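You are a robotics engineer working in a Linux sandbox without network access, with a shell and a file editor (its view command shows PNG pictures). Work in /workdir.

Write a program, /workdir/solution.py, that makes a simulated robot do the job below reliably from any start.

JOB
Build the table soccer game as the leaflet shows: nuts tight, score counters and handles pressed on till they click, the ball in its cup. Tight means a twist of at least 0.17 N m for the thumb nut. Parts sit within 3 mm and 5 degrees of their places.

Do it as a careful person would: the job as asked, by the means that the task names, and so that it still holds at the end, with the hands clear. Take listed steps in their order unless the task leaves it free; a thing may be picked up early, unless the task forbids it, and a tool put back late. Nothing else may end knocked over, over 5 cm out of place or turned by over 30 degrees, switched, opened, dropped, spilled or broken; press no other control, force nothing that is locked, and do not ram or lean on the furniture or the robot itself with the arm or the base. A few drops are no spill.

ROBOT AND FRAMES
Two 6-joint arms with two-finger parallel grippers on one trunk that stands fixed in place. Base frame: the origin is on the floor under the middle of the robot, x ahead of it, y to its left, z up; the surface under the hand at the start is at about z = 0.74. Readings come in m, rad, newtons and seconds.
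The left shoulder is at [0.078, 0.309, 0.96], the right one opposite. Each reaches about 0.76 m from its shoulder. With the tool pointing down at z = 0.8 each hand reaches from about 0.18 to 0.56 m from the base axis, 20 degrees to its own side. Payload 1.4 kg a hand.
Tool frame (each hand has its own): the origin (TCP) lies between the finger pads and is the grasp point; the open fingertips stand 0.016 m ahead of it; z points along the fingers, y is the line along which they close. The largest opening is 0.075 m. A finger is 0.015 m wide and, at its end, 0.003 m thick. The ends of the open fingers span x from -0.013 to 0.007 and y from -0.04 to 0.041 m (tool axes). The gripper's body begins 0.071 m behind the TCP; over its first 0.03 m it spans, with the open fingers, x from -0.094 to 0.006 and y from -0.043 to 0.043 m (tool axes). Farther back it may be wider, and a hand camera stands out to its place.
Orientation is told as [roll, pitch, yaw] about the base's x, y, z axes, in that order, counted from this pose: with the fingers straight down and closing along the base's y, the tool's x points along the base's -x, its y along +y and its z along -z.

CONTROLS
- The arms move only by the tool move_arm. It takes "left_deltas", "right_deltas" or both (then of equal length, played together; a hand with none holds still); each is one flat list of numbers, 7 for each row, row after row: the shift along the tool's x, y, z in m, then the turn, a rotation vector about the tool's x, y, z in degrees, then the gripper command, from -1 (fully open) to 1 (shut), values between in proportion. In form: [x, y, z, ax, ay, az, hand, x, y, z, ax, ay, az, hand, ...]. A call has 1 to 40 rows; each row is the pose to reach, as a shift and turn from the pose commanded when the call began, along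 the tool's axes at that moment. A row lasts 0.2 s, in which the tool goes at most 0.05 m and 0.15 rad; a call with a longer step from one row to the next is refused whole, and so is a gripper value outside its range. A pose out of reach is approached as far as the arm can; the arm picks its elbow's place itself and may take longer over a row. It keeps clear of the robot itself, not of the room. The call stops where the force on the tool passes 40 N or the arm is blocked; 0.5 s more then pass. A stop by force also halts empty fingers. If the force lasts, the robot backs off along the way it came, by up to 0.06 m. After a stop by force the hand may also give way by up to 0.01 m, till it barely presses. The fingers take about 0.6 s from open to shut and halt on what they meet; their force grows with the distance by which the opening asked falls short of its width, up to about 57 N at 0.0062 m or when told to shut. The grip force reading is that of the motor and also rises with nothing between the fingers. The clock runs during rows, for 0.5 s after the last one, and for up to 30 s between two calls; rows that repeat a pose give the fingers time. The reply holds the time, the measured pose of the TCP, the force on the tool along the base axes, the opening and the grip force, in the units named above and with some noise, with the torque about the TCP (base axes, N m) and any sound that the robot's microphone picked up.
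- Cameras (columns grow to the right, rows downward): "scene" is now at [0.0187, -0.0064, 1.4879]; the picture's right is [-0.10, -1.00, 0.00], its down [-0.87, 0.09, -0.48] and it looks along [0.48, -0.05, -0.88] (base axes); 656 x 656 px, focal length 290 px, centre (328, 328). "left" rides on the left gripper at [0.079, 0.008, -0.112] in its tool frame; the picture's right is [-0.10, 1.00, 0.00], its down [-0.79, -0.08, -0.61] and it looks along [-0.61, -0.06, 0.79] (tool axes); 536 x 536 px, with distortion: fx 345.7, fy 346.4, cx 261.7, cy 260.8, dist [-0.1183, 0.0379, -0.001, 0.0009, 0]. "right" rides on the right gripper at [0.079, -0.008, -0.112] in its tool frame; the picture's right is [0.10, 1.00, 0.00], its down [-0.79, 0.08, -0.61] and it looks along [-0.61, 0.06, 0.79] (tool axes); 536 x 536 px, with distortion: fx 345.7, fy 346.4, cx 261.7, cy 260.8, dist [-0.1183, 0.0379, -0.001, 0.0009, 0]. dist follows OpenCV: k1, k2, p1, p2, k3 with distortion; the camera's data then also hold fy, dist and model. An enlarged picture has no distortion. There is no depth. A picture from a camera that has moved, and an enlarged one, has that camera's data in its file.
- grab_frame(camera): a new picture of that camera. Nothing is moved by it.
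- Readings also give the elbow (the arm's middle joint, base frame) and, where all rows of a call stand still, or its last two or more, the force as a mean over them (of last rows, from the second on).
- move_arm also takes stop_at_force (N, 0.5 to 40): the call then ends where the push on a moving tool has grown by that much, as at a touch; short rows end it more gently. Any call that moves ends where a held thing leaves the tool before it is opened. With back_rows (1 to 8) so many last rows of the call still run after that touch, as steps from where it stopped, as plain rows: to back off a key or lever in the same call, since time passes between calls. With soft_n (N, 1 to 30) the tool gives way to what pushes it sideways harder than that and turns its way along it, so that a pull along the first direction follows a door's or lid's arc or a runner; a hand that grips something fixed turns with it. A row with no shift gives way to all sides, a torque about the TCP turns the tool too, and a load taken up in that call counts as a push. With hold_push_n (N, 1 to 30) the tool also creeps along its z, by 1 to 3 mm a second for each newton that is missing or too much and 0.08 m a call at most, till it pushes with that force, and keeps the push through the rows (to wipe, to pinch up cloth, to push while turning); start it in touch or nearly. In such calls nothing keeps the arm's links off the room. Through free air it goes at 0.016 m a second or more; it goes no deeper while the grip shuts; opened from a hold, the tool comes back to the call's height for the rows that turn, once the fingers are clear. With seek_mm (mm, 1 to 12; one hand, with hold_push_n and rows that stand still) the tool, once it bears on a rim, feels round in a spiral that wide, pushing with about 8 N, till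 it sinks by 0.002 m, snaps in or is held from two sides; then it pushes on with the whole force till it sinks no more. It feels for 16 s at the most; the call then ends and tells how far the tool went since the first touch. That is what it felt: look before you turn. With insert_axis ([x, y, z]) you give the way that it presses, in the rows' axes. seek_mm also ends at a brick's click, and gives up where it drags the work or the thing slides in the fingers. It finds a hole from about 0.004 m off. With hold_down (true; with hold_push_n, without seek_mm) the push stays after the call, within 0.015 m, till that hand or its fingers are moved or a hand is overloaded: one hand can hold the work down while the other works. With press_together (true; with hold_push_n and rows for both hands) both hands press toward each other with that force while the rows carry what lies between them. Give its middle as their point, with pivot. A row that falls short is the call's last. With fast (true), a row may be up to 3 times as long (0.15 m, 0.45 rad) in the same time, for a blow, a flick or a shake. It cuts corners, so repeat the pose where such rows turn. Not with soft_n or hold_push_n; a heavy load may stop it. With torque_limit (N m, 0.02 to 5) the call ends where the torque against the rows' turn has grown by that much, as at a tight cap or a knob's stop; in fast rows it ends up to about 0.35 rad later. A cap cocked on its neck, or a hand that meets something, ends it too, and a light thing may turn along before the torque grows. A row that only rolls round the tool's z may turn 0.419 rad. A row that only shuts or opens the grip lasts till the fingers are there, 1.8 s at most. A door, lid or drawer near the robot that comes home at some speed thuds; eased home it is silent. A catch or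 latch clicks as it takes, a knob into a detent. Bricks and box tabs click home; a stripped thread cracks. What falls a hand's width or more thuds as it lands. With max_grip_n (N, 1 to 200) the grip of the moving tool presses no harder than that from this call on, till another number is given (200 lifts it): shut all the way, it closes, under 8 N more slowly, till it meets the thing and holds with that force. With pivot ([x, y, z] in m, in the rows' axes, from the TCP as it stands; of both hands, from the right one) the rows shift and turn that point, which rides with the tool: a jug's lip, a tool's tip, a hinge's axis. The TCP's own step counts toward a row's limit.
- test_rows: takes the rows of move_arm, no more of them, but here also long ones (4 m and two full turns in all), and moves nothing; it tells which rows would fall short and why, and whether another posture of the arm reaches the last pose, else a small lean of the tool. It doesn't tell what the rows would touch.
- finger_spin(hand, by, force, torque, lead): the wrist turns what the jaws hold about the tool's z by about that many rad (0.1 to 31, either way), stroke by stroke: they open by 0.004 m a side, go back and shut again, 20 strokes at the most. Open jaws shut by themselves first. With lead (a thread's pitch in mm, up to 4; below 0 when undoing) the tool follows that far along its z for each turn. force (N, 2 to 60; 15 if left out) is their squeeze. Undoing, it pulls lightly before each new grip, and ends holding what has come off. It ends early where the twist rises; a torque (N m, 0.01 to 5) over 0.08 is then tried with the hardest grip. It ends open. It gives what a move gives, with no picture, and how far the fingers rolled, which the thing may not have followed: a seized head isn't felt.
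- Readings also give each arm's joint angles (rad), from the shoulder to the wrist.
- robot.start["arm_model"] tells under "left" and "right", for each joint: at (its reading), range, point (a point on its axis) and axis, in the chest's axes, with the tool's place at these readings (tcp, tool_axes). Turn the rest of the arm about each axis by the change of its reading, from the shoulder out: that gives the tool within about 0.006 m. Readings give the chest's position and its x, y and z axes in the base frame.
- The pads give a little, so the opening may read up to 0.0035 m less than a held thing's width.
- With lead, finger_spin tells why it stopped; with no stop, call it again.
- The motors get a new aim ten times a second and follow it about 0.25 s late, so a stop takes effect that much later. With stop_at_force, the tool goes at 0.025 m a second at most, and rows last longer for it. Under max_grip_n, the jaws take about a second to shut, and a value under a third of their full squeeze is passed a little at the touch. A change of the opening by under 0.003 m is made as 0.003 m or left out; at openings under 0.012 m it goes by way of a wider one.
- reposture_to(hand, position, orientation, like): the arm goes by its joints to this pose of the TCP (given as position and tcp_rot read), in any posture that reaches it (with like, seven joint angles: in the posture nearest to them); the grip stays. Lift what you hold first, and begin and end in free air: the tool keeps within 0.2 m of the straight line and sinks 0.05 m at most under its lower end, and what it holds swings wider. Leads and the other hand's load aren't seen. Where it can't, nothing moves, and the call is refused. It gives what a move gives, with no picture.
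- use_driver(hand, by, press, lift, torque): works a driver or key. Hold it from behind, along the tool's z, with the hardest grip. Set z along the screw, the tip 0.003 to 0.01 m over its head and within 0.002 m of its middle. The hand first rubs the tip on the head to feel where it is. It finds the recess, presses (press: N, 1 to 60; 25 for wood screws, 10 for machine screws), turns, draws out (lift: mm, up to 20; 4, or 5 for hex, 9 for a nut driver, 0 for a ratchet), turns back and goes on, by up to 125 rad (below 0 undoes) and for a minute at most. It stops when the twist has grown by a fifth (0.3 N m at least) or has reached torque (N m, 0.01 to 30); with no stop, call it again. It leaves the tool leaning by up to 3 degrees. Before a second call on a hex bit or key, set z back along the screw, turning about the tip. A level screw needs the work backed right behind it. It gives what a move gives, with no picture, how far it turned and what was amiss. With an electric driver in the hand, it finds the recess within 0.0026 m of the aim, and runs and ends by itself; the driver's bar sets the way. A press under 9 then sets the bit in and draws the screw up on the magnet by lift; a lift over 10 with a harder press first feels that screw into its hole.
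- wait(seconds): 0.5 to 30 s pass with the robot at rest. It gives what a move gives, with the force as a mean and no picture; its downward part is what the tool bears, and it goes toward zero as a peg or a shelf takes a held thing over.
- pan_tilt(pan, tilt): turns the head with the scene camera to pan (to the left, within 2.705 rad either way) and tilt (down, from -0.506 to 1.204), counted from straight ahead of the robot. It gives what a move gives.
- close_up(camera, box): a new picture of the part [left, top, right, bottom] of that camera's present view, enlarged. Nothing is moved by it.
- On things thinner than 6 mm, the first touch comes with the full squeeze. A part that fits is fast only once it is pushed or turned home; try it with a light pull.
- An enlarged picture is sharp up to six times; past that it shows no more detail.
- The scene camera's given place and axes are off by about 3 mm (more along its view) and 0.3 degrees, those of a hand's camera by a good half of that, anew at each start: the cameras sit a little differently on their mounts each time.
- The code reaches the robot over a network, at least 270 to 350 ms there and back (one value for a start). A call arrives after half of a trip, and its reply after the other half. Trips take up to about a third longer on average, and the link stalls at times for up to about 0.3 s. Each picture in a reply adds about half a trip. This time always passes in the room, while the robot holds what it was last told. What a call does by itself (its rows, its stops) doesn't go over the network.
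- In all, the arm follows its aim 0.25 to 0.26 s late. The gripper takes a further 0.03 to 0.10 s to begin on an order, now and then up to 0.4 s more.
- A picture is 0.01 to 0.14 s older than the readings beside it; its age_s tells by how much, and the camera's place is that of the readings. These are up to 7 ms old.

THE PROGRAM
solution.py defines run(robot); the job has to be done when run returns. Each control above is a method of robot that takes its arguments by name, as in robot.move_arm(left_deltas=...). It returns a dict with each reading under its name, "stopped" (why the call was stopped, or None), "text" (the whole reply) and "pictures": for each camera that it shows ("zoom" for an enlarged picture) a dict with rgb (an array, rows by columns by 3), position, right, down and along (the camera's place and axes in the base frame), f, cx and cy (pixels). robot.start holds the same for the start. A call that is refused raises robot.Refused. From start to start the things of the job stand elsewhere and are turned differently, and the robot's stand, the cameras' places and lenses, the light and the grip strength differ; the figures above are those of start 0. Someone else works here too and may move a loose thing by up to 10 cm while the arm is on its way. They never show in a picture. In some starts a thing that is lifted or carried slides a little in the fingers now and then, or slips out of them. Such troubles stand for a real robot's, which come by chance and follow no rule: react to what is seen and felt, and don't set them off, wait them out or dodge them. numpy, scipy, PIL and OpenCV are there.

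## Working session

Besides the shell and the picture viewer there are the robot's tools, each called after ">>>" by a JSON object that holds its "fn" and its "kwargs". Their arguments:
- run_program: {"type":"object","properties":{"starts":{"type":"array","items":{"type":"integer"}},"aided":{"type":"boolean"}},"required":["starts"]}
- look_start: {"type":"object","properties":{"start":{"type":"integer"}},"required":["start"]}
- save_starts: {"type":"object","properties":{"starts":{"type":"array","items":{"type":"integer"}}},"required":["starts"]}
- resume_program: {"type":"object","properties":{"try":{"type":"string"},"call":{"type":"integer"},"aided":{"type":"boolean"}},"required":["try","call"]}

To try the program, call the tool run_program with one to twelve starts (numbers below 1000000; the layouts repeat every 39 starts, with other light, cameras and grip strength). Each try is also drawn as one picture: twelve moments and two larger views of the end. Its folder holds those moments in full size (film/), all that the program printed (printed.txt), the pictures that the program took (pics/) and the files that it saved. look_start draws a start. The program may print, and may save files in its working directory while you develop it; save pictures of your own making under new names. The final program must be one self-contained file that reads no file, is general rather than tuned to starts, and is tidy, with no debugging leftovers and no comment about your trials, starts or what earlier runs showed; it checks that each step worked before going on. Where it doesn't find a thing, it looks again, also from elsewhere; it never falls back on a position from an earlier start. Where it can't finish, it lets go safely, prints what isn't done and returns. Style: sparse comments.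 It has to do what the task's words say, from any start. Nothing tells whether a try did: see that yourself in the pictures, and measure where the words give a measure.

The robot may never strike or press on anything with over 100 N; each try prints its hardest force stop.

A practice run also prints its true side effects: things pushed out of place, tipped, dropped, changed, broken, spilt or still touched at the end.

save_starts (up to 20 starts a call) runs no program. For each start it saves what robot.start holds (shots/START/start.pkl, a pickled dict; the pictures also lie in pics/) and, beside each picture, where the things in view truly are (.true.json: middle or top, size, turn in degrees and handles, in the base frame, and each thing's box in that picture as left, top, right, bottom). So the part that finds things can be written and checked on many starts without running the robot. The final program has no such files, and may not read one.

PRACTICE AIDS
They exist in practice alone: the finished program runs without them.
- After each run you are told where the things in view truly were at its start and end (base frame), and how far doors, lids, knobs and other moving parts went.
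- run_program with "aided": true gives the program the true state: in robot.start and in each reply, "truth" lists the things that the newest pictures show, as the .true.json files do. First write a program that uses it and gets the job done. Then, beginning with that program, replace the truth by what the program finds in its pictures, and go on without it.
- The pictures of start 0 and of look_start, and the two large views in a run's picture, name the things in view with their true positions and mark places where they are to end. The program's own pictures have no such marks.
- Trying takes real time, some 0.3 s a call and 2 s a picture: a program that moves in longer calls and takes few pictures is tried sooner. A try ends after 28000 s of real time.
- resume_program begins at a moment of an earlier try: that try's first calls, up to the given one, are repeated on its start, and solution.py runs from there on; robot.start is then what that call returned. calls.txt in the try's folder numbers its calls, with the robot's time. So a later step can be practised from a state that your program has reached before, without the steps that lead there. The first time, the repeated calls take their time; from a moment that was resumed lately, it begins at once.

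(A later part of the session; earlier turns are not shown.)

```bash
cd /workdir; wc -l src/*; cat src/a_base.py src/a_kin.py src/b_solid.py
```

```text
    71 src/a_base.py
    66 src/a_kin.py
    87 src/b_solid.py
    78 src/c_parts.py
    72 src/c_tints.py
   145 src/c_types.py
   210 src/d_fit.py
   335 src/e_arm.py
    80 src/f_calib.py
    84 src/g_find.py
   321 src/h_scene.py
   208 src/i_plan.py
   388 src/j_hands.py
   435 src/k_job.py
  2580 total
"""Builds the table soccer game with two arms, guided by the hand cameras."""
import contextlib
import functools
import itertools

import cv2
import numpy as np
from scipy.spatial.transform import Rotation

MM = 1e-3
TABLE = 0.74
X, Y, Z = np.eye(3)
DOWN = np.diag([-1.0, 1.0, -1.0])
norm = np.linalg.norm
rad = np.radians


# ---------------------------------------------------------------- frames

def turn(w):
    return cv2.Rodrigues(np.asarray(w, float))[0]


def rotvec(R):
    return Rotation.from_matrix(R).as_rotvec()


def frame(p=(0, 0, 0), R=None):
    T = np.eye(4)
    T[:3, 3] = p
    if R is not None:
        T[:3, :3] = R
    return T


def flat(x, y, yaw, z=TABLE):
    return frame((x, y, z), turn(Z * yaw))


def inv(T):
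    return frame(-T[:3, :3].T @ T[:3, 3], T[:3, :3].T)


def put(T, P):
    return np.asarray(P, float) @ T[:3, :3].T + T[:3, 3]


def shifted(T, d):
    return frame(T[:3, 3] + d, T[:3, :3])


def nudge(T, v):
    return T @ frame(v[:3], turn(v[3:]))


def gap(A, B):
    """The shift and turn, in A's axes, that lead from A to B."""
    D = inv(A) @ B
    return np.r_[D[:3, 3], rotvec(D[:3, :3])]


def yaw_of(T):
    return np.arctan2(T[1, 0], T[0, 0])


def wrap(a):
    return (a + np.pi) % (2 * np.pi) - np.pi


def unit(v):
    return v / np.maximum(norm(v, axis=-1, keepdims=True), 1e-12)


# ---------------------------------------------------------------- arm geometry

BASE = {"left": np.array([0.06, 0.3, 0.96]), "right": np.array([0.06, -0.3, 0.96])}
SHOULDER, UPPER, FORE, BEND, WRIST = 0.02, 0.264, 0.2522, 0.24, 0.0738
HAND = np.array([0.0443, 0.0, 0.1664])
LOW = np.array([-2.5, -1.53, BEND, -1.535, -1.535, -2.059])
HIGH = np.array([2.5, 2.05, 3.05, 1.535, 1.535, 2.059])
# Spheres round one half of the hand: centre and radius in mm, and whether they ride on the finger.
HULL = np.array([(6, 3, 14, 33, 1), (10, 29, -31, 20, 1), (-34, 5, -24, 41, 1), (18, 61, -52, 0, 1), (-89, 23, -60, 36, 1),
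                 (-80, 24, -82, 51, 0), (-18, 14, -73, 54, 0), (144, 34, -114, 2, 0), (99, 32, -47, 0, 0), (-22, 0, -183, 74, 0)])


def joints(side, T):
    """Joint angles for tool poses; the elbow's falls below its limit where they are out of reach."""
    R = T[..., :3, :3]
    d = T[..., :3, 3] - R @ HAND - BASE[side]
    a = np.arctan2(d[..., 1], d[..., 0])
    ca, sa = np.cos(a)[..., None], np.sin(a)[..., None]
    R = R @ DOWN
    m0, m1, m2 = ca * R[..., 0, :] + sa * R[..., 1, :], ca * R[..., 1, :] - sa * R[..., 0, :], R[..., 2, :]
    pitch = np.arctan2(m0[..., 2], m2[..., 2])
    r = np.hypot(d[..., 0], d[..., 1]) - SHOULDER + WRIST * np.sin(pitch)
    z = d[..., 2] + WRIST * np.cos(pitch)
    k = (r * r + z * z - UPPER ** 2 - FORE ** 2) / (2 * UPPER * FORE)
    e = np.arccos(np.clip(k, -1, 1))
    lift = np.arctan2(r, z) - np.arctan2(FORE * np.sin(e), UPPER + FORE * np.cos(e))
    return np.stack([a, lift, e + BEND - np.maximum(k - 1, 0), np.pi + pitch - lift - e - BEND,
                     -np.arcsin(np.clip(m1[..., 2], -1, 1)), np.arctan2(m1[..., 0], m1[..., 1])], -1)


def links(side, q):
    """The joints' axes and places, and the tool's pose."""
    A = turn(Z * q[0])
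    out, across = A[:, 0], A[:, 1]
    shoulder = BASE[side] + SHOULDER * out
    elbow = shoulder + UPPER * (np.sin(q[1]) * out + np.cos(q[1]) * Z)
    fore = q[1] + q[2] - BEND
    wrist = elbow + FORE * (np.sin(fore) * out + np.cos(fore) * Z)
    P = A @ turn(Y * (q[1] + q[2] + q[3] - np.pi))
    centre = wrist - WRIST * P[:, 2]
    R = P @ turn(X * q[4]) @ turn(Z * q[5]) @ DOWN
    axes = np.array([Z, across, across, across, P[:, 0], -R[:, 2]])
    return axes, np.array([BASE[side], shoulder, elbow, wrist, centre, centre]), frame(centre + R @ HAND, R)


def weight_torques(axes, at, T):
    masses = [(1, 1.2, (at[1] + at[2]) / 2), (2, 1.0, (at[2] + at[3]) / 2), (3, 0.8, (at[3] + at[4]) / 2),
              (5, 0.8, put(T, (-0.04, 0, -0.11)))]
    return sum(np.sum(np.cross(p - at, -9.8 * m * Z) * axes, 1) * (np.arange(6) <= i) for i, m, p in masses)


def spacing(side, q, opening):
    """For each posture: how far the hand and its camera stay from the plate and the column that carry the arm."""
    swing, lift, elbow, wrist = q.T[:4, :, None]
    fore, pitch = lift + elbow - BEND, lift + elbow + wrist - np.pi
    R = Rotation.from_euler("YXZ", np.c_[pitch, q[:, 4:]]).as_matrix() @ DOWN
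    centres, aside = R @ (HAND + HULL[:, :3] * MM * [1, 0, 1]).T, HULL[:, 1] * MM + np.outer(opening, HULL[:, 4]) / 2
    out, across, up = np.concatenate([centres + s * R[..., 1:2] * aside[:, None] for s in (1, -1)], 2).swapaxes(0, 1)
    out = out + SHOULDER + UPPER * np.sin(lift) + FORE * np.sin(fore) - WRIST * np.sin(pitch)
    z = up + BASE[side][2] + UPPER * np.cos(lift) + FORE * np.cos(fore) - WRIST * np.cos(pitch)
    x = BASE[side][0] + out * np.cos(swing) - across * np.sin(swing)
    plate = norm(np.maximum([x - 0.13, np.abs(z - 0.824) - 0.031], 0), axis=0)
    column = norm(np.maximum([np.hypot(out, across) - 0.032, z - 1.055], 0), axis=0)
    return (np.minimum(plate, column) - np.tile(HULL[:, 3], 2) * MM).min(1)


# ---------------------------------------------------------------- solid models (dimensions in mm)

def box(x0, x1, y0, y1, z0, z1):
    return np.array([[(x0, y0, z), (x1, y0, z), (x1, y1, z), (x0, y1, z)] for z in (z0, z1)], float)


def lathe(profile, at=(0, 0, 0), axis=2, sides=16):
    """A convex body of revolution from (height, radius) pairs."""
    a = (np.arange(sides) + 0.5) * 2 * np.pi / sides
    rings = np.array([np.c_[r * np.cos(a), r * np.sin(a), np.full(sides, h)] for h, r in profile])
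    return np.roll(rings, axis - 2, axis=2) + at


def circle(r, at=(0, 0, 0), axis=2, sides=24):
    ring = lathe([(0, r)], at, axis, sides)[0]
    return list(zip(ring, np.roll(ring, -1, 0)))


def outline(*corners):
    return list(zip(corners[:-1], corners[1:]))


class Body:
    """Convex solids, with sample points on their edges and on marks drawn on them."""

    def __init__(self, solids, marks=(), stripes=(), step=4.0):
        self.solids = [np.asarray(s, float) * MM for s in solids]
        planes, self.first, edges = [], [], []
        for s in self.solids:
            mid, nxt = s.mean((0, 1)), np.roll(s, -1, 1)
            side = unit(np.cross(nxt[1:] - s[:-1], s[1:] - nxt[:-1]))
            side *= np.sign(np.sum(side * (s[:-1] + nxt[1:] - 2 * mid), -1))[..., None]
            caps = [unit(np.cross(r[1] - r[0], r[2] - r[0])) for r in (s[0], s[-1])]
            caps = [n * np.sign(n @ (r[0] - mid)) for n, r in zip(caps, (s[0], s[-1]))]
            normals = np.r_[side.reshape(-1, 3), caps]
            self.first.append(sum(map(len, planes)))
            planes.append(np.c_[normals, -(s.reshape(-1, 3) @ normals.T).max(0)])
            bands = [np.tile(caps[0], (s.shape[1], 1)), *side, np.tile(caps[1], (s.shape[1], 1))]
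            for i, ring in enumerate(s):
                edges += zip(ring, nxt[i], bands[i], bands[i + 1], itertools.repeat(0))
                if i:
                    edges += zip(s[i - 1], ring, bands[i], np.roll(bands[i], 1, 0), itertools.repeat(0))
        self.planes = np.concatenate(planes)
        for kind, lines in ((1, marks), (2, stripes)):
            edges += [(np.array(a) * MM, np.array(b) * MM, Z, Z, kind) for a, b in lines]
        rows = []
        for a, b, n1, n2, kind in edges:
            n = int(norm(b - a) / (step * MM) + 0.613) or 1
            rows += [np.r_[a + (b - a) * (i + 0.5) / n, unit(b - a), n1, n2, kind, norm(b - a) / n]
                     for i in range(n)]
        rows = np.array(rows)
        p, n1, n2 = rows[:, :3], rows[:, 6:9], rows[:, 9:12]
        covered = self.inside(p + (n1 - n2) * 2e-4) != self.inside(p + (n2 - n1) * 2e-4)
        buried = self.inside(p + (n1 + n2) * 2e-4)
        square = np.abs(np.sum(n1 * n2, 1)) < 0.1
        rows = rows[(rows[:, 12] > 0) | ~(buried | (covered & square))]
        self.p, self.dir, self.n1, self.n2 = (rows[:, i:i + 3] for i in (0, 3, 6, 9))
        self.kind, self.length = rows[:, 12].astype(int), rows[:, 13]
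        self.sharp = np.sum(self.n1 * self.n2, 1) < 0.3
        self.corners = np.concatenate([s.reshape(-1, 3) for s in self.solids])
        self.low, self.high = self.corners.min(0), self.corners.max(0)

    def distance(self, P):
        """A lower bound of each point's distance from the body; negative inside."""
        s = P @ self.planes[:, :3].T + self.planes[:, 3]
        return np.maximum.reduceat(s, self.first, 1).min(1)

    def inside(self, P):
        return self.distance(P) < 0

    def hides(self, P, eye, grow):
        sp = (P @ self.planes[:, :3].T + (self.planes[:, 3] - grow)).astype(np.float32)
        se = (self.planes[:, :3] @ eye + self.planes[:, 3] - grow).astype(np.float32)
        t = sp / (sp - se + 1e-12)
        enter = np.where(sp > 0, np.where(se > 0, 2, t), 0)
        leave = np.where((se > 0) & (sp <= 0), t, 1)
        return (np.maximum.reduceat(enter, self.first, 1) < np.minimum.reduceat(leave, self.first, 1)).any(1)

    def seen(self, eye):
        """The samples that form a visible edge from this eye point, and which of them are outlines."""
        v = eye - self.p
        f1, f2 = np.sum(v * self.n1, 1) > 0, np.sum(v * self.n2, 1) > 0
        i = np.flatnonzero((f1 != f2) | (self.sharp & f1) | (self.kind > 0))
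        i = i[~self.hides(self.p[i], eye, -0.15 * MM)]
        return i, (f1 != f2)[i]
```

```bash
cd /workdir; cat src/c_parts.py src/c_tints.py src/c_types.py src/d_fit.py
```

```text
@functools.lru_cache(None)
def hand_at(width, camera=True):
    """Fingers, gripper body and camera in the tool's frame, at this opening."""
    solids = [box(-96, 6, -45, 45, -100, -62), box(-78, -10, -34, 34, -240, -100)]
    solids += [box(-10, 98, -24, 24, -134, -98)] * camera
    for s in (1, -1):
        def ring(z, x0, x1, thick):
            inner, outer = s * width / 2, s * (width / 2 + thick)
            return [(x0, inner, z), (x1, inner, z), (x1, outer, z), (x0, outer, z)]
        solids += [[ring(16, -12, 2, 3), ring(-25, -52, 4, 16)],
                   [ring(-25, -52, 4, 16), ring(-48, -96, 5, 26), ring(-71, -96, 6, 26)]]
    return Body(solids, step=10)


def sphere(r, at, sides=16):
    return lathe([(r * np.sin(a), r * np.cos(a)) for a in np.linspace(-1.35, 1.35, sides // 2)], at, sides=sides)


def slotted_wall(span, slots, bottom, top):
    cuts = [-span] + [x + e * 3.8 for x in slots for e in (-1, 1)] + [span]
    return [box(-span, span, 83, 95, 0, bottom)] + [box(a, b, 83, 95, bottom, top) for a, b in zip(cuts[::2], cuts[1::2])]


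def mirrored(solids, *axes):
    for axis in axes:
        solids = solids + [np.asarray(s) * (1 - 2 * np.eye(3)[axis]) for s in solids]
    return solids


FEET = 4
SLOTS = (-100, -34, 34, 100)
CUP = (-163.8, -68)
NETS = [(frame(np.array(at) * MM, np.transpose([Y, up, np.cross(Y, up)])), pitch)
        for at, up, pitch in (((0.4, 0, 20), -X, (5.8, 3.8)), ((15, 0, -0.3), Z, (6.5, 6.6)), ((12, 0, -0.3), -Z, (6.5, 6.6)))]
MEN = {2: (-28, 28), 3: (-46, 0, 46)}


def case_body():
    z = 10.2
    solids = [box(-150, 150, -83, 83, 0, 10), lathe([(28, 12.8), (35.7, 12.8)], (*CUP, 0))]
    solids += mirrored(slotted_wall(150, SLOTS, 47, 54), 1)
    solids += mirrored([box(150, 172.5, -40, 40, 0, 10), box(172.5, 175.5, -40, 40, 0, 17.5)], 0)
    solids += mirrored([box(138, 150, 31, 83, 0, 54), lathe([(54, 3), (76.5, 3), (78, 2)], (132, 89, 0), sides=12),
                        lathe([(54, 2.3), (62, 1.5)], (144, 42, 0), sides=12)], 0, 1)
    marks = circle(7.9, (*CUP, 35.7))
    stripes = outline((132, 76.7, z), (-132, 76.7, z), (-132, -76.7, z), (132, -76.7, z), (132, 76.7, z))
    stripes += [((0, -76.7, z), (0, 76.7, z))] + circle(24.4, (0, 0, z), sides=48)
    for s in (1, -1):
        stripes += outline((s * 132, 39.5, z), (s * 99.9, 39.5, z), (s * 99.9, -39.5, z), (s * 132, -39.5, z))
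        marks += [((s * 138, -83, z), (s * 138, 83, z)), ((-138, s * 83, z), (138, s * 83, z))]
    feet = box(-100, 100, -60, 60, 0, FEET)
    return Body([s + Z * FEET for s in solids] + [feet], marks + Z * FEET, stripes + Z * FEET)


def goal_body():
    solids = [box(12, 15, -27.2, 27.2, 0, 40), box(-15, 12, -27.2, 27.2, 37, 40), box(-15, -12, -27.2, 27.2, 30, 37)]
    solids += mirrored([box(-15, 15, 27.2, 30, 0, 40), box(-2, 1.2, 30, 36, 0, 40)], 1)
    net = outline(*[(x, y, 40.2) for x, y in ((-9.6, 22.8), (9.6, 22.8), (9.6, -22.8), (-9.6, -22.8), (-9.6, 22.8))])
    return Body([s - [0, 0, 20] for s in solids], np.array(net) - [0, 0, 20], step=3)


def rod_solids(men):
    """The coloured solids and the others; the bare end points along y."""
    painted = [lathe([(-122, 4), (-113, 4)], axis=1, sides=12)]
    plain = [lathe([(-113, 3), (149.5, 3)], axis=1, sides=12)] + mirrored([lathe([(63, 6), (69, 6)], axis=1, sides=12)], 1)
    for y in MEN[men]:
        painted += [box(-4.9, 4.9, y - 7.3, y + 7.3, -11.7, 6.9), sphere(5, (0, y, 13), 10),
                    box(-3.7, 3.7, y - 5.6, y + 5.6, -35.6, -30)]
        plain += [box(-3.8, 3.8, y - 5.5, y + 5.5, -30, -11.7)]
    return painted, plain


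def counter_solids():
    painted = [box(-6.9, 6.9, -49.9, 49.9, 0, 9.8)] + mirrored([box(-4.7, 4.7, 31.3, 35.4, 9.8, 24)], 1)
    beads = [lathe([(-3, 4.6), (-1.5, 5.9), (1.5, 5.9), (3, 4.6)], (0, 7.5 * i, 17.5), 1, 10) for i in range(-2, 3)]
    return painted + beads[::2], beads[1::2]
# ---------------------------------------------------------------- colours, each from 0 to 1

WOOD = np.float32([170, 141, 109])


def above(x, level, soft):
    return np.clip((x - level) / soft + 0.5, 0, 1)


def below(x, level, soft):
    return above(level, x, soft)


def ratios(c):
    r, g, b = np.moveaxis(np.float32(c) + 6, -1, 0)
    return np.log(r / g), np.log(g / b), np.maximum(np.maximum(r, g), b) - 6


def green(c):
    rg, gb, light = ratios(c)
    return below(rg, -0.2, 0.1) * above(gb, 0.1, 0.1) * above(light, 35, 10)


def red(c):
    rg, gb, light = ratios(c)
    return above(rg, 0.65, 0.2) * above(rg - 2 * gb, 0.2, 0.2) * above(light, 55, 20)


def blue(c):
    rg, gb, light = ratios(c)
    return below(rg + gb, -0.4, 0.2) * below(gb, -0.2, 0.1) * above(light, 45, 20)


def dark(c):
    rg, gb, light = ratios(c)
    grey = below(np.abs(rg + gb), 0.3, 0.15) * below(np.abs(rg), 0.2, 0.1)
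    return np.maximum(grey * below(light, 120, 30), below(light, 40, 16) * below(np.abs(rg), 0.3, 0.1))


def white(c):
    rg, gb, light = ratios(c)
    return above(light, 115, 40) * below(np.abs(rg + gb), 0.26, 0.12) * below(np.abs(rg), 0.17, 0.08)


def brown(c):
    rg, gb, light = ratios(c)
    return above(rg - gb, 0.03, 0.07) * above(rg, 0.18, 0.08) * below(rg, 0.7, 0.2) * below(light, 148, 24)


def orange(c):
    rg, gb, light = ratios(c)
    sunlit = above(gb - 2 * rg, 0.13, 0.12) * above(rg, 0, 0.06) * above(light, 168, 16)
    return np.maximum(above(gb, 0.82, 0.24) * above(rg, 0.2, 0.1) * above(light, 35, 15), sunlit)


def glare(c):
    rg, gb, light = ratios(c)
    return below(np.abs(rg + gb + 0.12), 0.3, 0.1) * below(np.abs(rg), 0.15, 0.08) * above(light, 90, 20)


def wood(c):
    rg, gb, light = ratios(c)
    hue = below(np.abs(rg - 0.17), 0.2, 0.05) * below(np.abs(gb - 0.24), 0.23, 0.05) * above(gb - rg, -0.06, 0.04)
    return hue * above(light, 85, 20)


def bare(raw, levelled):
    (rg, gb, light), (raw_rg, raw_gb, raw_light) = ratios(levelled), ratios(raw)
    warm = raw_rg + raw_gb > np.interp(raw_light, (200, 235), (0.23, 0.08))
    return (np.abs(rg - 0.2) < 0.1) & (np.abs(gb - 0.28) < 0.15) & (light > 115) & warm & (raw_light > 90)




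# ---------------------------------------------------------------- kinds of things

CELL, CORNER, GRID = 0.0025, np.array([0.1, -0.7]), (300, 570)
CELLS = np.stack(np.meshgrid(*map(np.arange, GRID), indexing="ij"), -1) * CELL + CORNER
GROUND = np.dstack([CELLS, np.full(GRID, TABLE)])
HALF = {axis: turn(np.pi * v) for axis, v in zip("xyz", (X, Y, Z))}


TILTS = (-45, -35, -25, -15, -7, 0, 7, 15, 22, 28, 33, 37)


def grasps(point, across, width, bite=4.0, cost=0.0, down=-Z, tilts=TILTS):
    """Tool poses in a body's frame that pinch it at a point, leaning away from the camera by each tilt."""
    found = []
    for y, tilt in itertools.product((across, -across), rad(tilts)):
        R = np.transpose([np.cross(y, down), y, down]) @ turn(Y * tilt)
        tip = np.array([-5 - 7 * np.clip(tilt / 0.5, -1, 1), 0, 16])
        sink = bite - (7 - abs(tip[0] + 5)) * abs(np.sin(tilt))
        found.append((frame((np.array(point) + down * sink - R @ tip) * MM, R), width * MM, cost + 1.5 * (tilt > 0.6)))
    return found


def all_round(width, bite):
    return [g for a in range(0, 180, 15) for g in grasps((0, 0, 0), turn(Z * rad(a))[:, 0], width, bite, tilts=(*TILTS, 40))]


class Kind:
    """A body, its coloured patches, the ways it can lie and be gripped, and the turns that leave it the same."""

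    def __init__(self, name, body, patches, rests=((0, 0, 0),), twins=(), yaws=24, grips=(), squeeze=30, poises=((0, 0, 0),)):
        self.name, self.body, self.yaws, self.squeeze = name, body, yaws, squeeze
        self.patches = [(tint, body.solids if solids is None else [s * MM for s in solids]) for tint, solids in patches]
        self.tint = self.patches[0][0] if patches[0][1] is None else None
        self.paint = body if self.tint else Body(patches[0][1], step=100)
        mixes = [np.random.default_rng(0).dirichlet(np.full(s.size // 3, 6 / s.size), 200 // len(self.patches[0][1]))
                 @ s.reshape(-1, 3) for s in self.patches[0][1]]
        self.dots = np.concatenate(mixes)
        self.twins = [np.eye(4)] + [frame(R=R) for R in twins]
        self.rests, self.poises = ([frame(Z * -(body.corners @ turn(rad(w))[2]).min(), turn(rad(w))) for w in turns]
                                   for turns in (rests, poises))
        self.radius = norm(body.corners, axis=1).max()
        grips = [g for g in grips if hand_at(round(g[1] / MM) + 1).distance(put(inv(g[0]), body.p)).min() > 0]
        self.grasps, self.widths, self.costs = (np.array([g[i] for g in grips]) for i in range(3))

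    def settled(self, T):
        """The nearest pose in which it lies on the table."""
        rest = max((rest @ S for rest in self.rests for S in self.twins), key=lambda rest: rest[2, :3] @ T[2, :3])
        R = T[:3, :3] @ rest[:3, :3].T
        return flat(*T[:2, 3], np.arctan2(R[1, 0] - R[0, 1], R[0, 0] + R[1, 1])) @ rest

    def headings(self, T):
        """The turns about the vertical at which it looks different, when it lies like this."""
        repeats = sum(T[2, :3] @ S[:3, :3] @ T[2, :3] > 0.98 for S in self.twins)
        return np.arange(max(self.yaws // repeats, 1)) * 2 * np.pi / self.yaws

    def spread(self, T, mm, degrees, height=1.5, tilt=0.6):
        """The covariance of a pose from which it may have slid and spun on the table."""
        R = np.kron(np.eye(2), T[:3, :3])
        return R.T @ loose([mm, mm, height], [tilt, tilt, degrees * (len(self.headings(T)) > 1)]) @ R

    @functools.lru_cache(600)
    def stencils(self, rest, yaw):
        """For each colour: its height, and weights that favour it on the body and not beside it."""
        T, half, result = flat(0, 0, yaw, 0) @ self.rests[rest], int(self.radius / CELL) + 5, []
        for tint, solids in self.patches:
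            mask, solids = np.zeros((2 * half + 1,) * 2, np.uint8), [put(T, s.reshape(-1, 3)) for s in solids]
            for s in solids:
                cv2.fillConvexPoly(mask, cv2.convexHull(np.int32((s[:, 1::-1] / CELL + half) * 8)), 1, shift=3)
            band = cv2.dilate(mask, np.ones((7, 7))) - cv2.dilate(mask, np.ones((3, 3)))
            level = 0.75 * np.median([s[:, 2].max() for s in solids]) + 0.25 * min(s[:, 2].min() for s in solids)
            result.append((tint, round(level / 0.005) * 0.005, np.float32(mask / mask.sum() - 0.8 * band / band.sum()) / len(self.patches)))
        return result


def rod_kind(team, men):
    painted, plain = rod_solids(men)
    grips = [g for y in MEN[men] for g in grasps((0, y, 0), X, 10, 4, abs(y - 10) / 100)]
    grips += [g for y in np.convolve(MEN[men], [0.5, 0.5], "valid") for down in (X, -X) for g in grasps((0, y, 0), Z, 6, 3.5, 0.5, down)]
    return Kind(f"{team.__name__} {'attack' if men == 3 else 'defense'} rod", Body(painted + plain),
                [(team, painted)], [(0, 86, 0), (0, -86, 0), (0, 0, 0)], yaws=120, grips=grips)


def counter_kind(team):
    painted, plain = counter_solids()
    grips = grasps((0, 0, 6), X, 13.8, 3.5)
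    grips += [g for y in (-33, 0, 33) for g in grasps((0, y, 11.8), Z, 23.7, 4, abs(y) / 100, X)]
    for T, width, cost in grasps((0, 0, 0), Y, 70.8, 0, 1.5, X, (-45, -38, -30, 30, 38, 45)):
        tips = put(T, np.array([(-12, 0, 16), (2, 0, 16)]) * MM)
        if T[2, 2] < 0:
            grips.append((shifted(T, [5.3 * MM - tips[:, 0].max(), 0, 11.8 * MM - tips[:, 2].min()]), width, cost))
    body = Body(painted + plain, [e for y in (42, -42) for z in (-0.1, 9.9) for e in circle(3.1, (0, y, z))], step=3)
    return Kind(f"{team.__name__} score counter", body, [(team, painted)], [(0, 90, 0), (0, 0, 0)], [HALF["z"]], 48, grips, 50,
                [(0, lean, 0) for lean in (0, 90, 12, 20, 27)])


def goal_kind():
    """Besides the grip that sets it in, it has some on its side walls, clear of the flanges, that can right it."""
    grips = grasps((0, 0, 12), X, 30, 6)
    for side, lean in itertools.product((1, -1), rad(range(0, 181, 15))):
        for T, width, cost in grasps((0, 0, 0), Y, 60, 0, 1.5, -turn(Y * lean * side)[:, 2], [0]):
            tips = put(T, np.array([(-12, 0, 16), (2, 0, 16)]) * MM)
            grips.append((shifted(T, [side * (3.5 * MM - (side * tips[:, 0]).min()), 0, 0.003 * np.cos(lean) - tips[:, 2].mean()]), width, cost))
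    rests = [(0, 0, 0), (0, 90, 0), (0, -90, 0), (180, 0, 0)]
    return Kind("goal", goal_body(), [(white, None)], rests, grips=grips, squeeze=20, poises=rests[:1] + rests[:3])


def rack_kinds():
    walls = mirrored(slotted_wall(90, RACKED, 42, 49), 1) + mirrored([box(31, 40, -83, 83, 0, 7)], 0)
    rods = [[[s + [x, 0, 45] for s in group] for group in rod_solids(men)] for x, men in zip(RACKED, (3, 2, 2, 3))]
    full = Body(walls + [s for rod in rods for group in rod for s in group], step=5)
    patches = [(blue, rods[0][0] + rods[1][0]), (red, rods[2][0] + rods[3][0])]
    return Kind("rack", Body(walls), patches), Kind("rack", full, patches, yaws=60)


RACKED = (-67.5, -22.5, 22.5, 67.5)
SPUN = [turn(Z * rad(a)) for a in range(15, 360, 15)]
RACK, FULL_RACK = rack_kinds()
PITCH = [box(-98, 98, -42, 42, 14.1, 14.4)] + mirrored([box(-138, 138, 42, 83, 14.1, 14.4)], 1)
CASE = Kind("case", case_body(), [(green, PITCH), (red, [box(-132, -100, -39, 39, 13, 14)]),
                                  (blue, [box(100, 132, -39, 39, 13, 14)])], yaws=60, squeeze=57,
            grips=[g for x, y, z in itertools.product((-67, 0, 67), (-89, 89), (34, 52))
                   for g in grasps((x, y, z), Y, 15, 8, abs(x) / 200 + (z - 34) / 30, tilts=TILTS[2:-3])])
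GOAL = goal_kind()
RODS = [rod_kind(blue, 3), rod_kind(blue, 2), rod_kind(red, 2), rod_kind(red, 3)]
RAIL = Kind("side rail", Body([box(-150, 150, -9, 9, -6, 6)],
                              [e for x in (132, -132) for z in (6.05, -6.05) for e in circle(3.7, (x, 0, z))]),
            [(brown, None)], twins=HALF.values(), yaws=90, squeeze=57,
            grips=[(G, width, (x / 130) ** 2 + 1.5 * (x * G[0, 0] < 40))
                   for x in (-100, -68, -34, 0, 34, 68, 100) for G, width, _ in grasps((x, 0, 0), Y, 18, 4)])
NUT = Kind("thumb nut", Body([lathe([(-6, 11.6), (-5, 12.3), (4.5, 12.3), (6, 11)], sides=24)],
                             circle(3.35, (0, 0, 6.05)) + circle(3.35, (0, 0, -6.05)), step=2),
           [(dark, None)], [(0, 0, 0), (0, 90, 0)], SPUN, poises=[(0, lean, 0) for lean in (0, 0, 0, 0, 22, 90)],
           grips=all_round(24.6, 3.5) + grasps((0, 0, 0), Y, 24.6, 3.5, 3, X, (-50, -45, -38, -32, 32, 38)))
RING = Kind("ring", Body([lathe([(-5, 16.5), (5, 16.5)], sides=24)], circle(8, (0, 0, 5.05)), step=2), [(dark, None)], yaws=1)
HANDLE = Kind("handle", Body([lathe([(-31, 8.6), (-27.7, 10.84), (27.7, 10.84), (31, 8.6)], axis=1, sides=8)],
                             circle(3.1, (0, -31.05, 0), 1), step=2),
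              [(dark, None)], squeeze=57, grips=grasps((0, 0, 0), X, 20, 7) + grasps((0, 0, 0), Y, 62, 7, 0.6))
COUNTERS = [counter_kind(red), counter_kind(blue)]
BALL = Kind("ball", Body([sphere(11.1, (0, 0, 0), 24)], step=2), [(orange, None)], twins=SPUN, yaws=1,
            grips=all_round(22, 4.5), squeeze=15)
LOOSE = {GOAL: 2, RAIL: 2, HANDLE: 4, NUT: 4, RING: 1, BALL: 1, COUNTERS[0]: 1, COUNTERS[1]: 1}




# ---------------------------------------------------------------- fitting models to pictures

class View:
    """A picture without distortion, its camera's pose and what hides things in it.

    Its colours are scaled so that the table, seen between the known things, has one shade all over.
    """

    def __init__(self, picture, pose, screens, known, table, shade):
        self.f = picture["f"]
        self.centre = np.array([picture["cx"], picture["cy"]]) - 0.5
        self.size = np.array(picture["rgb"].shape[1::-1])
        self.pose = pose
        self.screens = [(body, inv(pose) @ T, grow) for body, T, grow in screens]
        self.open = ~self.shadow(screens)
        image = cv2.GaussianBlur(picture["rgb"].astype(np.float32), (0, 0), 0.7)
        small, free = (cv2.resize(np.float32(a), None, fx=1 / 8, fy=1 / 8, interpolation=cv2.INTER_AREA)
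                       for a in (image, self.open & ~self.shadow(known)))
        uv = np.dstack(np.meshgrid(*map(np.arange, free.shape[::-1]))) * 8 + 3.5
        likely = weight = (wood(small) * (free > 0.99) * table[cells(self.on_level(uv, TABLE))])[..., None]
        blur = min(0.005 * self.f / max(pose[2, 3] - TABLE, 0.1), 25)
        for _ in range(3):
            ground = cv2.GaussianBlur(small * weight, (0, 0), blur) + 0.005 * shade
            ground /= cv2.GaussianBlur(weight, (0, 0), blur)[..., None] + 0.005
            weight = likely * np.exp(-np.sum((np.log((small + 6) / (ground + 6)) / 0.2) ** 2, 2, keepdims=True))
        self.shade = np.float32((np.sum(small * weight, (0, 1)) + 2000 * shade) / (weight.sum() + 2000))
        self.image = np.uint8(np.clip(image * cv2.resize(WOOD / ground, tuple(self.size)) + 0.5, 0, 255))
        self.bare = bare(image, self.image)

    def pixels(self, P):
        q = put(inv(self.pose), P)
        return q[..., :2] / np.maximum(q[..., 2:], 1e-3) * self.f + self.centre

    def rays(self, uv):
        d = (np.asarray(uv, float) - self.centre) / self.f
        return np.concatenate([d, np.ones_like(d[..., :1])], -1) @ self.pose[:3, :3].T

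    def on_level(self, uv, z):
        d, eye = self.rays(uv), self.pose[:3, 3]
        return eye + d * ((z - eye[2]) / np.minimum(d[..., 2:], -1e-3))

    def shows(self, P, others=(), border=3):
        uv = self.pixels(P)
        ok = np.all((uv > border) & (uv < self.size - 1 - border), 1)
        for body, T, grow in [*((body, self.pose @ T, grow) for body, T, grow in self.screens), *others]:
            Ti = inv(T)
            if ok.any():
                ok[ok] = ~body.hides(put(Ti, P[ok]), put(Ti, self.pose[:3, 3]), grow)
        return ok

    def sample(self, uv):
        grid = np.float32(uv).reshape(len(uv), -1, 2)
        out = cv2.remap(self.image, grid, None, cv2.INTER_LINEAR, borderMode=cv2.BORDER_REPLICATE)
        return np.float32(out).reshape(uv.shape[:-1] + (-1,))

    def likeness(self, kind, T, others):
        """How well a thing's colour or net shows, about 1 if it does; and how much of the thing can be seen."""
        P = put(T, kind.dots)
        shown = self.shows(P, others + [(kind.body, T, 0)] * (kind is CASE))
        nets = [self.netting(T @ face, pitch, [*others, (kind.body, T, 0)]) for face, pitch in NETS if kind is GOAL]
        if any(nets):
            return min(max(nets) / 0.7, 1.15) ** 3, shown.mean()
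        colours = self.sample(self.pixels(P))[shown]
        tinted = np.maximum(kind.patches[0][0](colours), 0.6 * glare(colours))
        return min((tinted.sum() + 5) / (shown.sum() + 10) / 0.7, 1), shown.mean()

    def netting(self, face, pitch, others):
        """How closely a face matches a net of eight by five holes with this pitch; 0 if it cannot be seen."""
        eye, half = put(inv(face), self.pose[:3, 3]), 2.5 * pitch[1] + 4.5
        uv = np.dstack(np.meshgrid(np.arange(-31, 31.1, 0.5), np.arange(-half, half + 0.1, 0.5)))
        P = put(face, np.pad(uv.reshape(-1, 2), [(0, 0), (0, 1)]) * MM)
        if eye[2] < 0.3 * norm(eye) or self.shows(P[::7] + face[:3, 2] * 0.0005, others).mean() < 0.5:
            return 0.0
        grey = np.log(self.sample(self.pixels(P).reshape(uv.shape)).mean(2) + 8)
        holes = np.all((np.abs(uv) < np.multiply(pitch, (4, 2.5))) & (np.abs((uv / pitch + [0, 0.5]) % 1 - 0.5) < 0.41), 2)
        pattern = cv2.GaussianBlur(np.float32(~holes), (0, 0), 0.6 + 2.2 * norm(eye) / self.f / MM)
        grey, pattern = (a - cv2.GaussianBlur(a, (0, 0), 5) for a in (grey, pattern))
        return max(cv2.matchTemplate(grey, pattern[5:-5, 5:-5], cv2.TM_CCOEFF_NORMED).max(), 0.01)

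    def shadow(self, bodies):
        """Which pixels are covered by these bodies, each grown by its margin."""
        mask = np.zeros(self.size[::-1], np.uint8)
        for body, T, grow in bodies:
            for solid in body.solids:
                q = put(inv(self.pose) @ T, solid.reshape(-1, 3))
                if q[:, 2].max() > 0.02:
                    uv = np.clip(q[:, :2] / np.maximum(q[:, 2:], 0.02) * self.f + self.centre, -3000, 3000)
                    hull = cv2.convexHull(np.int32(uv * 8))
                    cv2.fillConvexPoly(mask, hull, 1, shift=3)
                    if grow > 0:
                        width = 2 * grow * self.f / max(q[:, 2].mean(), 0.05)
                        cv2.polylines(mask, [hull], True, 1, int(width) + 1, shift=3)
        return mask > 0

    def from_above(self, values, level):
        """Pixel values laid out on the table's grid, as if they lay at this height."""
        lens = np.array([[self.f, 0, self.centre[0]], [0, self.f, self.centre[1]], [0, 0, 1]])
        grid = np.array([[0, CELL, CORNER[0]], [CELL, 0, CORNER[1]], [0, 0, TABLE + level], [0, 0, 1]])
        H = lens @ inv(self.pose)[:3] @ grid
        return cv2.warpPerspective(np.float32(values), H, GRID[::-1], flags=cv2.INTER_LINEAR | cv2.WARP_INVERSE_MAP)

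    def sharpness(self, P):
        """How well points on the table show: about 1 from straight above at 0.3 m, 0 if behind or far."""
        d = np.float32(P - self.pose[:3, 3])
        far = norm(d, axis=-1)
        return (d @ self.pose[:3, 2] > 0.03) * (d[..., 2] / far) ** 2 * (0.3 / np.maximum(far, 0.2)) ** 2 * (far < 0.65)


def edge_samples(view, body, T, others):
    """Visible edge samples: index, pixel, outward normal, outline flag, pixels per step of the body."""
    i, rim = body.seen(put(inv(T), view.pose[:3, 3]))
    ok = view.shows(put(T, body.p[i]), others)
    i, rim = i[ok], rim[ok]
    C = inv(view.pose) @ T
    q, d = put(C, body.p[i]), body.dir[i] @ C[:3, :3].T
    along = d[:, :2] - q[:, :2] / q[:, 2:] * d[:, 2:]
    n = unit(along)[:, ::-1] * [1, -1]
    g = np.c_[n, -np.sum(n * q[:, :2], 1) / q[:, 2]] * (view.f / q[:, 2:]) @ C[:3, :3]
    side = np.where(np.sum(g * (body.n1[i] + body.n2[i]), 1) < 0, -1, 1)[:, None]
    n, g = n * side, g * side
    span = norm(along, axis=1) * body.length[i] * view.f / q[:, 2]
    uv = q[:, :2] / q[:, 2:] * view.f + view.centre
    return i, uv, n, rim, np.c_[g, np.cross(body.p[i], g)], np.minimum(span / 6, 1)


def edge_candidates(view, uv, n, stripe, rim, reach, tint, trust):
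    """The likeliest edge places along each normal, and their strengths from 0 to 1."""
    s = np.arange(-reach - 4, reach + 5)
    grid = uv[:, None, None] + s[:, None, None] * n[:, None, None] + \
        np.array([-1.5, 0, 1.5])[:, None] * (n[:, ::-1] * [1, -1])[:, None, None]
    patch = view.sample(grid)
    line = patch.mean(2)
    across = norm(patch[:, 4:-4, 2] - patch[:, 4:-4, 0], axis=-1) / 1.5
    strength = norm(line[:, 5:-3] - line[:, 3:-5], axis=-1)
    if stripe.any():
        pale = line[stripe].min(2)
        strength[stripe] = 1.5 * (2 * pale[:, 4:-4] - pale[:, 7:-1] - pale[:, 1:-7]
                                  - np.abs(pale[:, 7:-1] - pale[:, 1:-7]) * 0.7)
    mid, before, after = strength[:, 1:-1], strength[:, :-2], strength[:, 2:]
    place = s[5:-5] + np.clip(0.5 * (before - after) / np.minimum(before + after - 2 * mid, -1e-3), -0.5, 0.5)
    net = np.maximum(mid - across[:, 1:-1] - 5, 0) * ((mid >= before) & (mid > after))
    power = net / (net + 25)
    if tint is not None:
        own = tint(line)
        inner, outer = own[:, 3:-7], own[:, 7:-3]
        power *= np.where(rim[:, None], (trust + (1 - trust) * inner) * (1 - 0.7 * outer), 0.5 * np.maximum(inner, outer))
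    best = np.argsort(-power, 1)[:, :5]
    return np.take_along_axis(place, best, 1), np.take_along_axis(power, best, 1)


class Fit:
    def __init__(self, pose, score=0.0, count=0.0, spread=None):
        self.pose, self.score, self.edges, self.count, self.shown = pose, score, score, count, 0.0
        self.spread = np.eye(6) if spread is None else spread


def loose(mm, degrees):
    """A covariance of shifts and turns about a body's own axes."""
    return np.diag(np.r_[np.ones(3) * mm * MM, rad(np.ones(3) * degrees)] ** 2 + 1e-12)


def fit(views, body, T0, spread, others=(), tint=None, trust=0.0, rounds=3):
    """The pose near T0 at which the body's edges best meet those in the pictures.

    With a tint, an outline that lacks it on its inner side counts only by the share given as trust.
    """
    root = np.linalg.cholesky(spread + 1e-14 * np.eye(6))
    rng = np.random.default_rng(1)
    z = np.zeros(6)
    for k in range(rounds):
        T, found = nudge(T0, root @ z), []
        for view in views:
            i, uv, n, rim, J, weight = edge_samples(view, body, T, others)
            if len(i) < 6:
                continue
            J = J @ root
            reach = int(np.clip(2.5 * np.percentile(norm(J, axis=1), 80) + 3, 6, 48)) if k == 0 else 7
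            weight = weight * np.where(body.kind[i] == 2, 2, 1)
            found.append((J, weight, *edge_candidates(view, uv, n, body.kind[i] == 2, rim, reach, tint, trust)))
        if not found:
            return Fit(T0, spread=spread)
        J, weight, place, power = (np.concatenate(a) for a in zip(*found))
        place = place + (J @ z)[:, None]

        def match(zs, blur):
            d = place - (zs @ J.T)[..., None]
            return power * np.exp(-0.5 * (d / blur) ** 2), d

        def merit(zs, blur):
            return match(zs, blur)[0].max(-1) @ weight - 0.5 * np.sum(zs ** 2, -1)

        def settle(z, blurs):
            for blur in blurs:
                like, d = match(z, blur)
                like = like / (like.sum(1, keepdims=True) + 0.15) * (weight * 0.5 / blur ** 2)[:, None]
                H = J.T @ (J * like.sum(1)[:, None]) + np.eye(6)
                z = z + np.linalg.solve(H, J.T @ np.sum(like * d, 1) - z)
            return z, H

        if k == 0:
            wide = np.clip(np.median(norm(J, axis=1)) / 3, 1.5, 5)
            zs = np.r_[[z], rng.normal(size=(250, 6)) * 1.1]
            zs = np.r_[[z], zs[np.argsort(-merit(zs, wide))[:5]]]
            zs = np.array([settle(s, np.geomspace(wide, 1, 9))[0] for s in zs])
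            z = zs[np.argmax(merit(zs, 1.2))]
        z, H = settle(z, (1.5, 1.0, 0.8, 0.7, 0.7))
    hit = np.minimum(match(z, 1.2)[0].max(1) / 0.4, 1)
    return Fit(nudge(T0, root @ z), hit @ weight / weight.sum(), hit @ weight, root @ np.linalg.inv(H) @ root.T)
```

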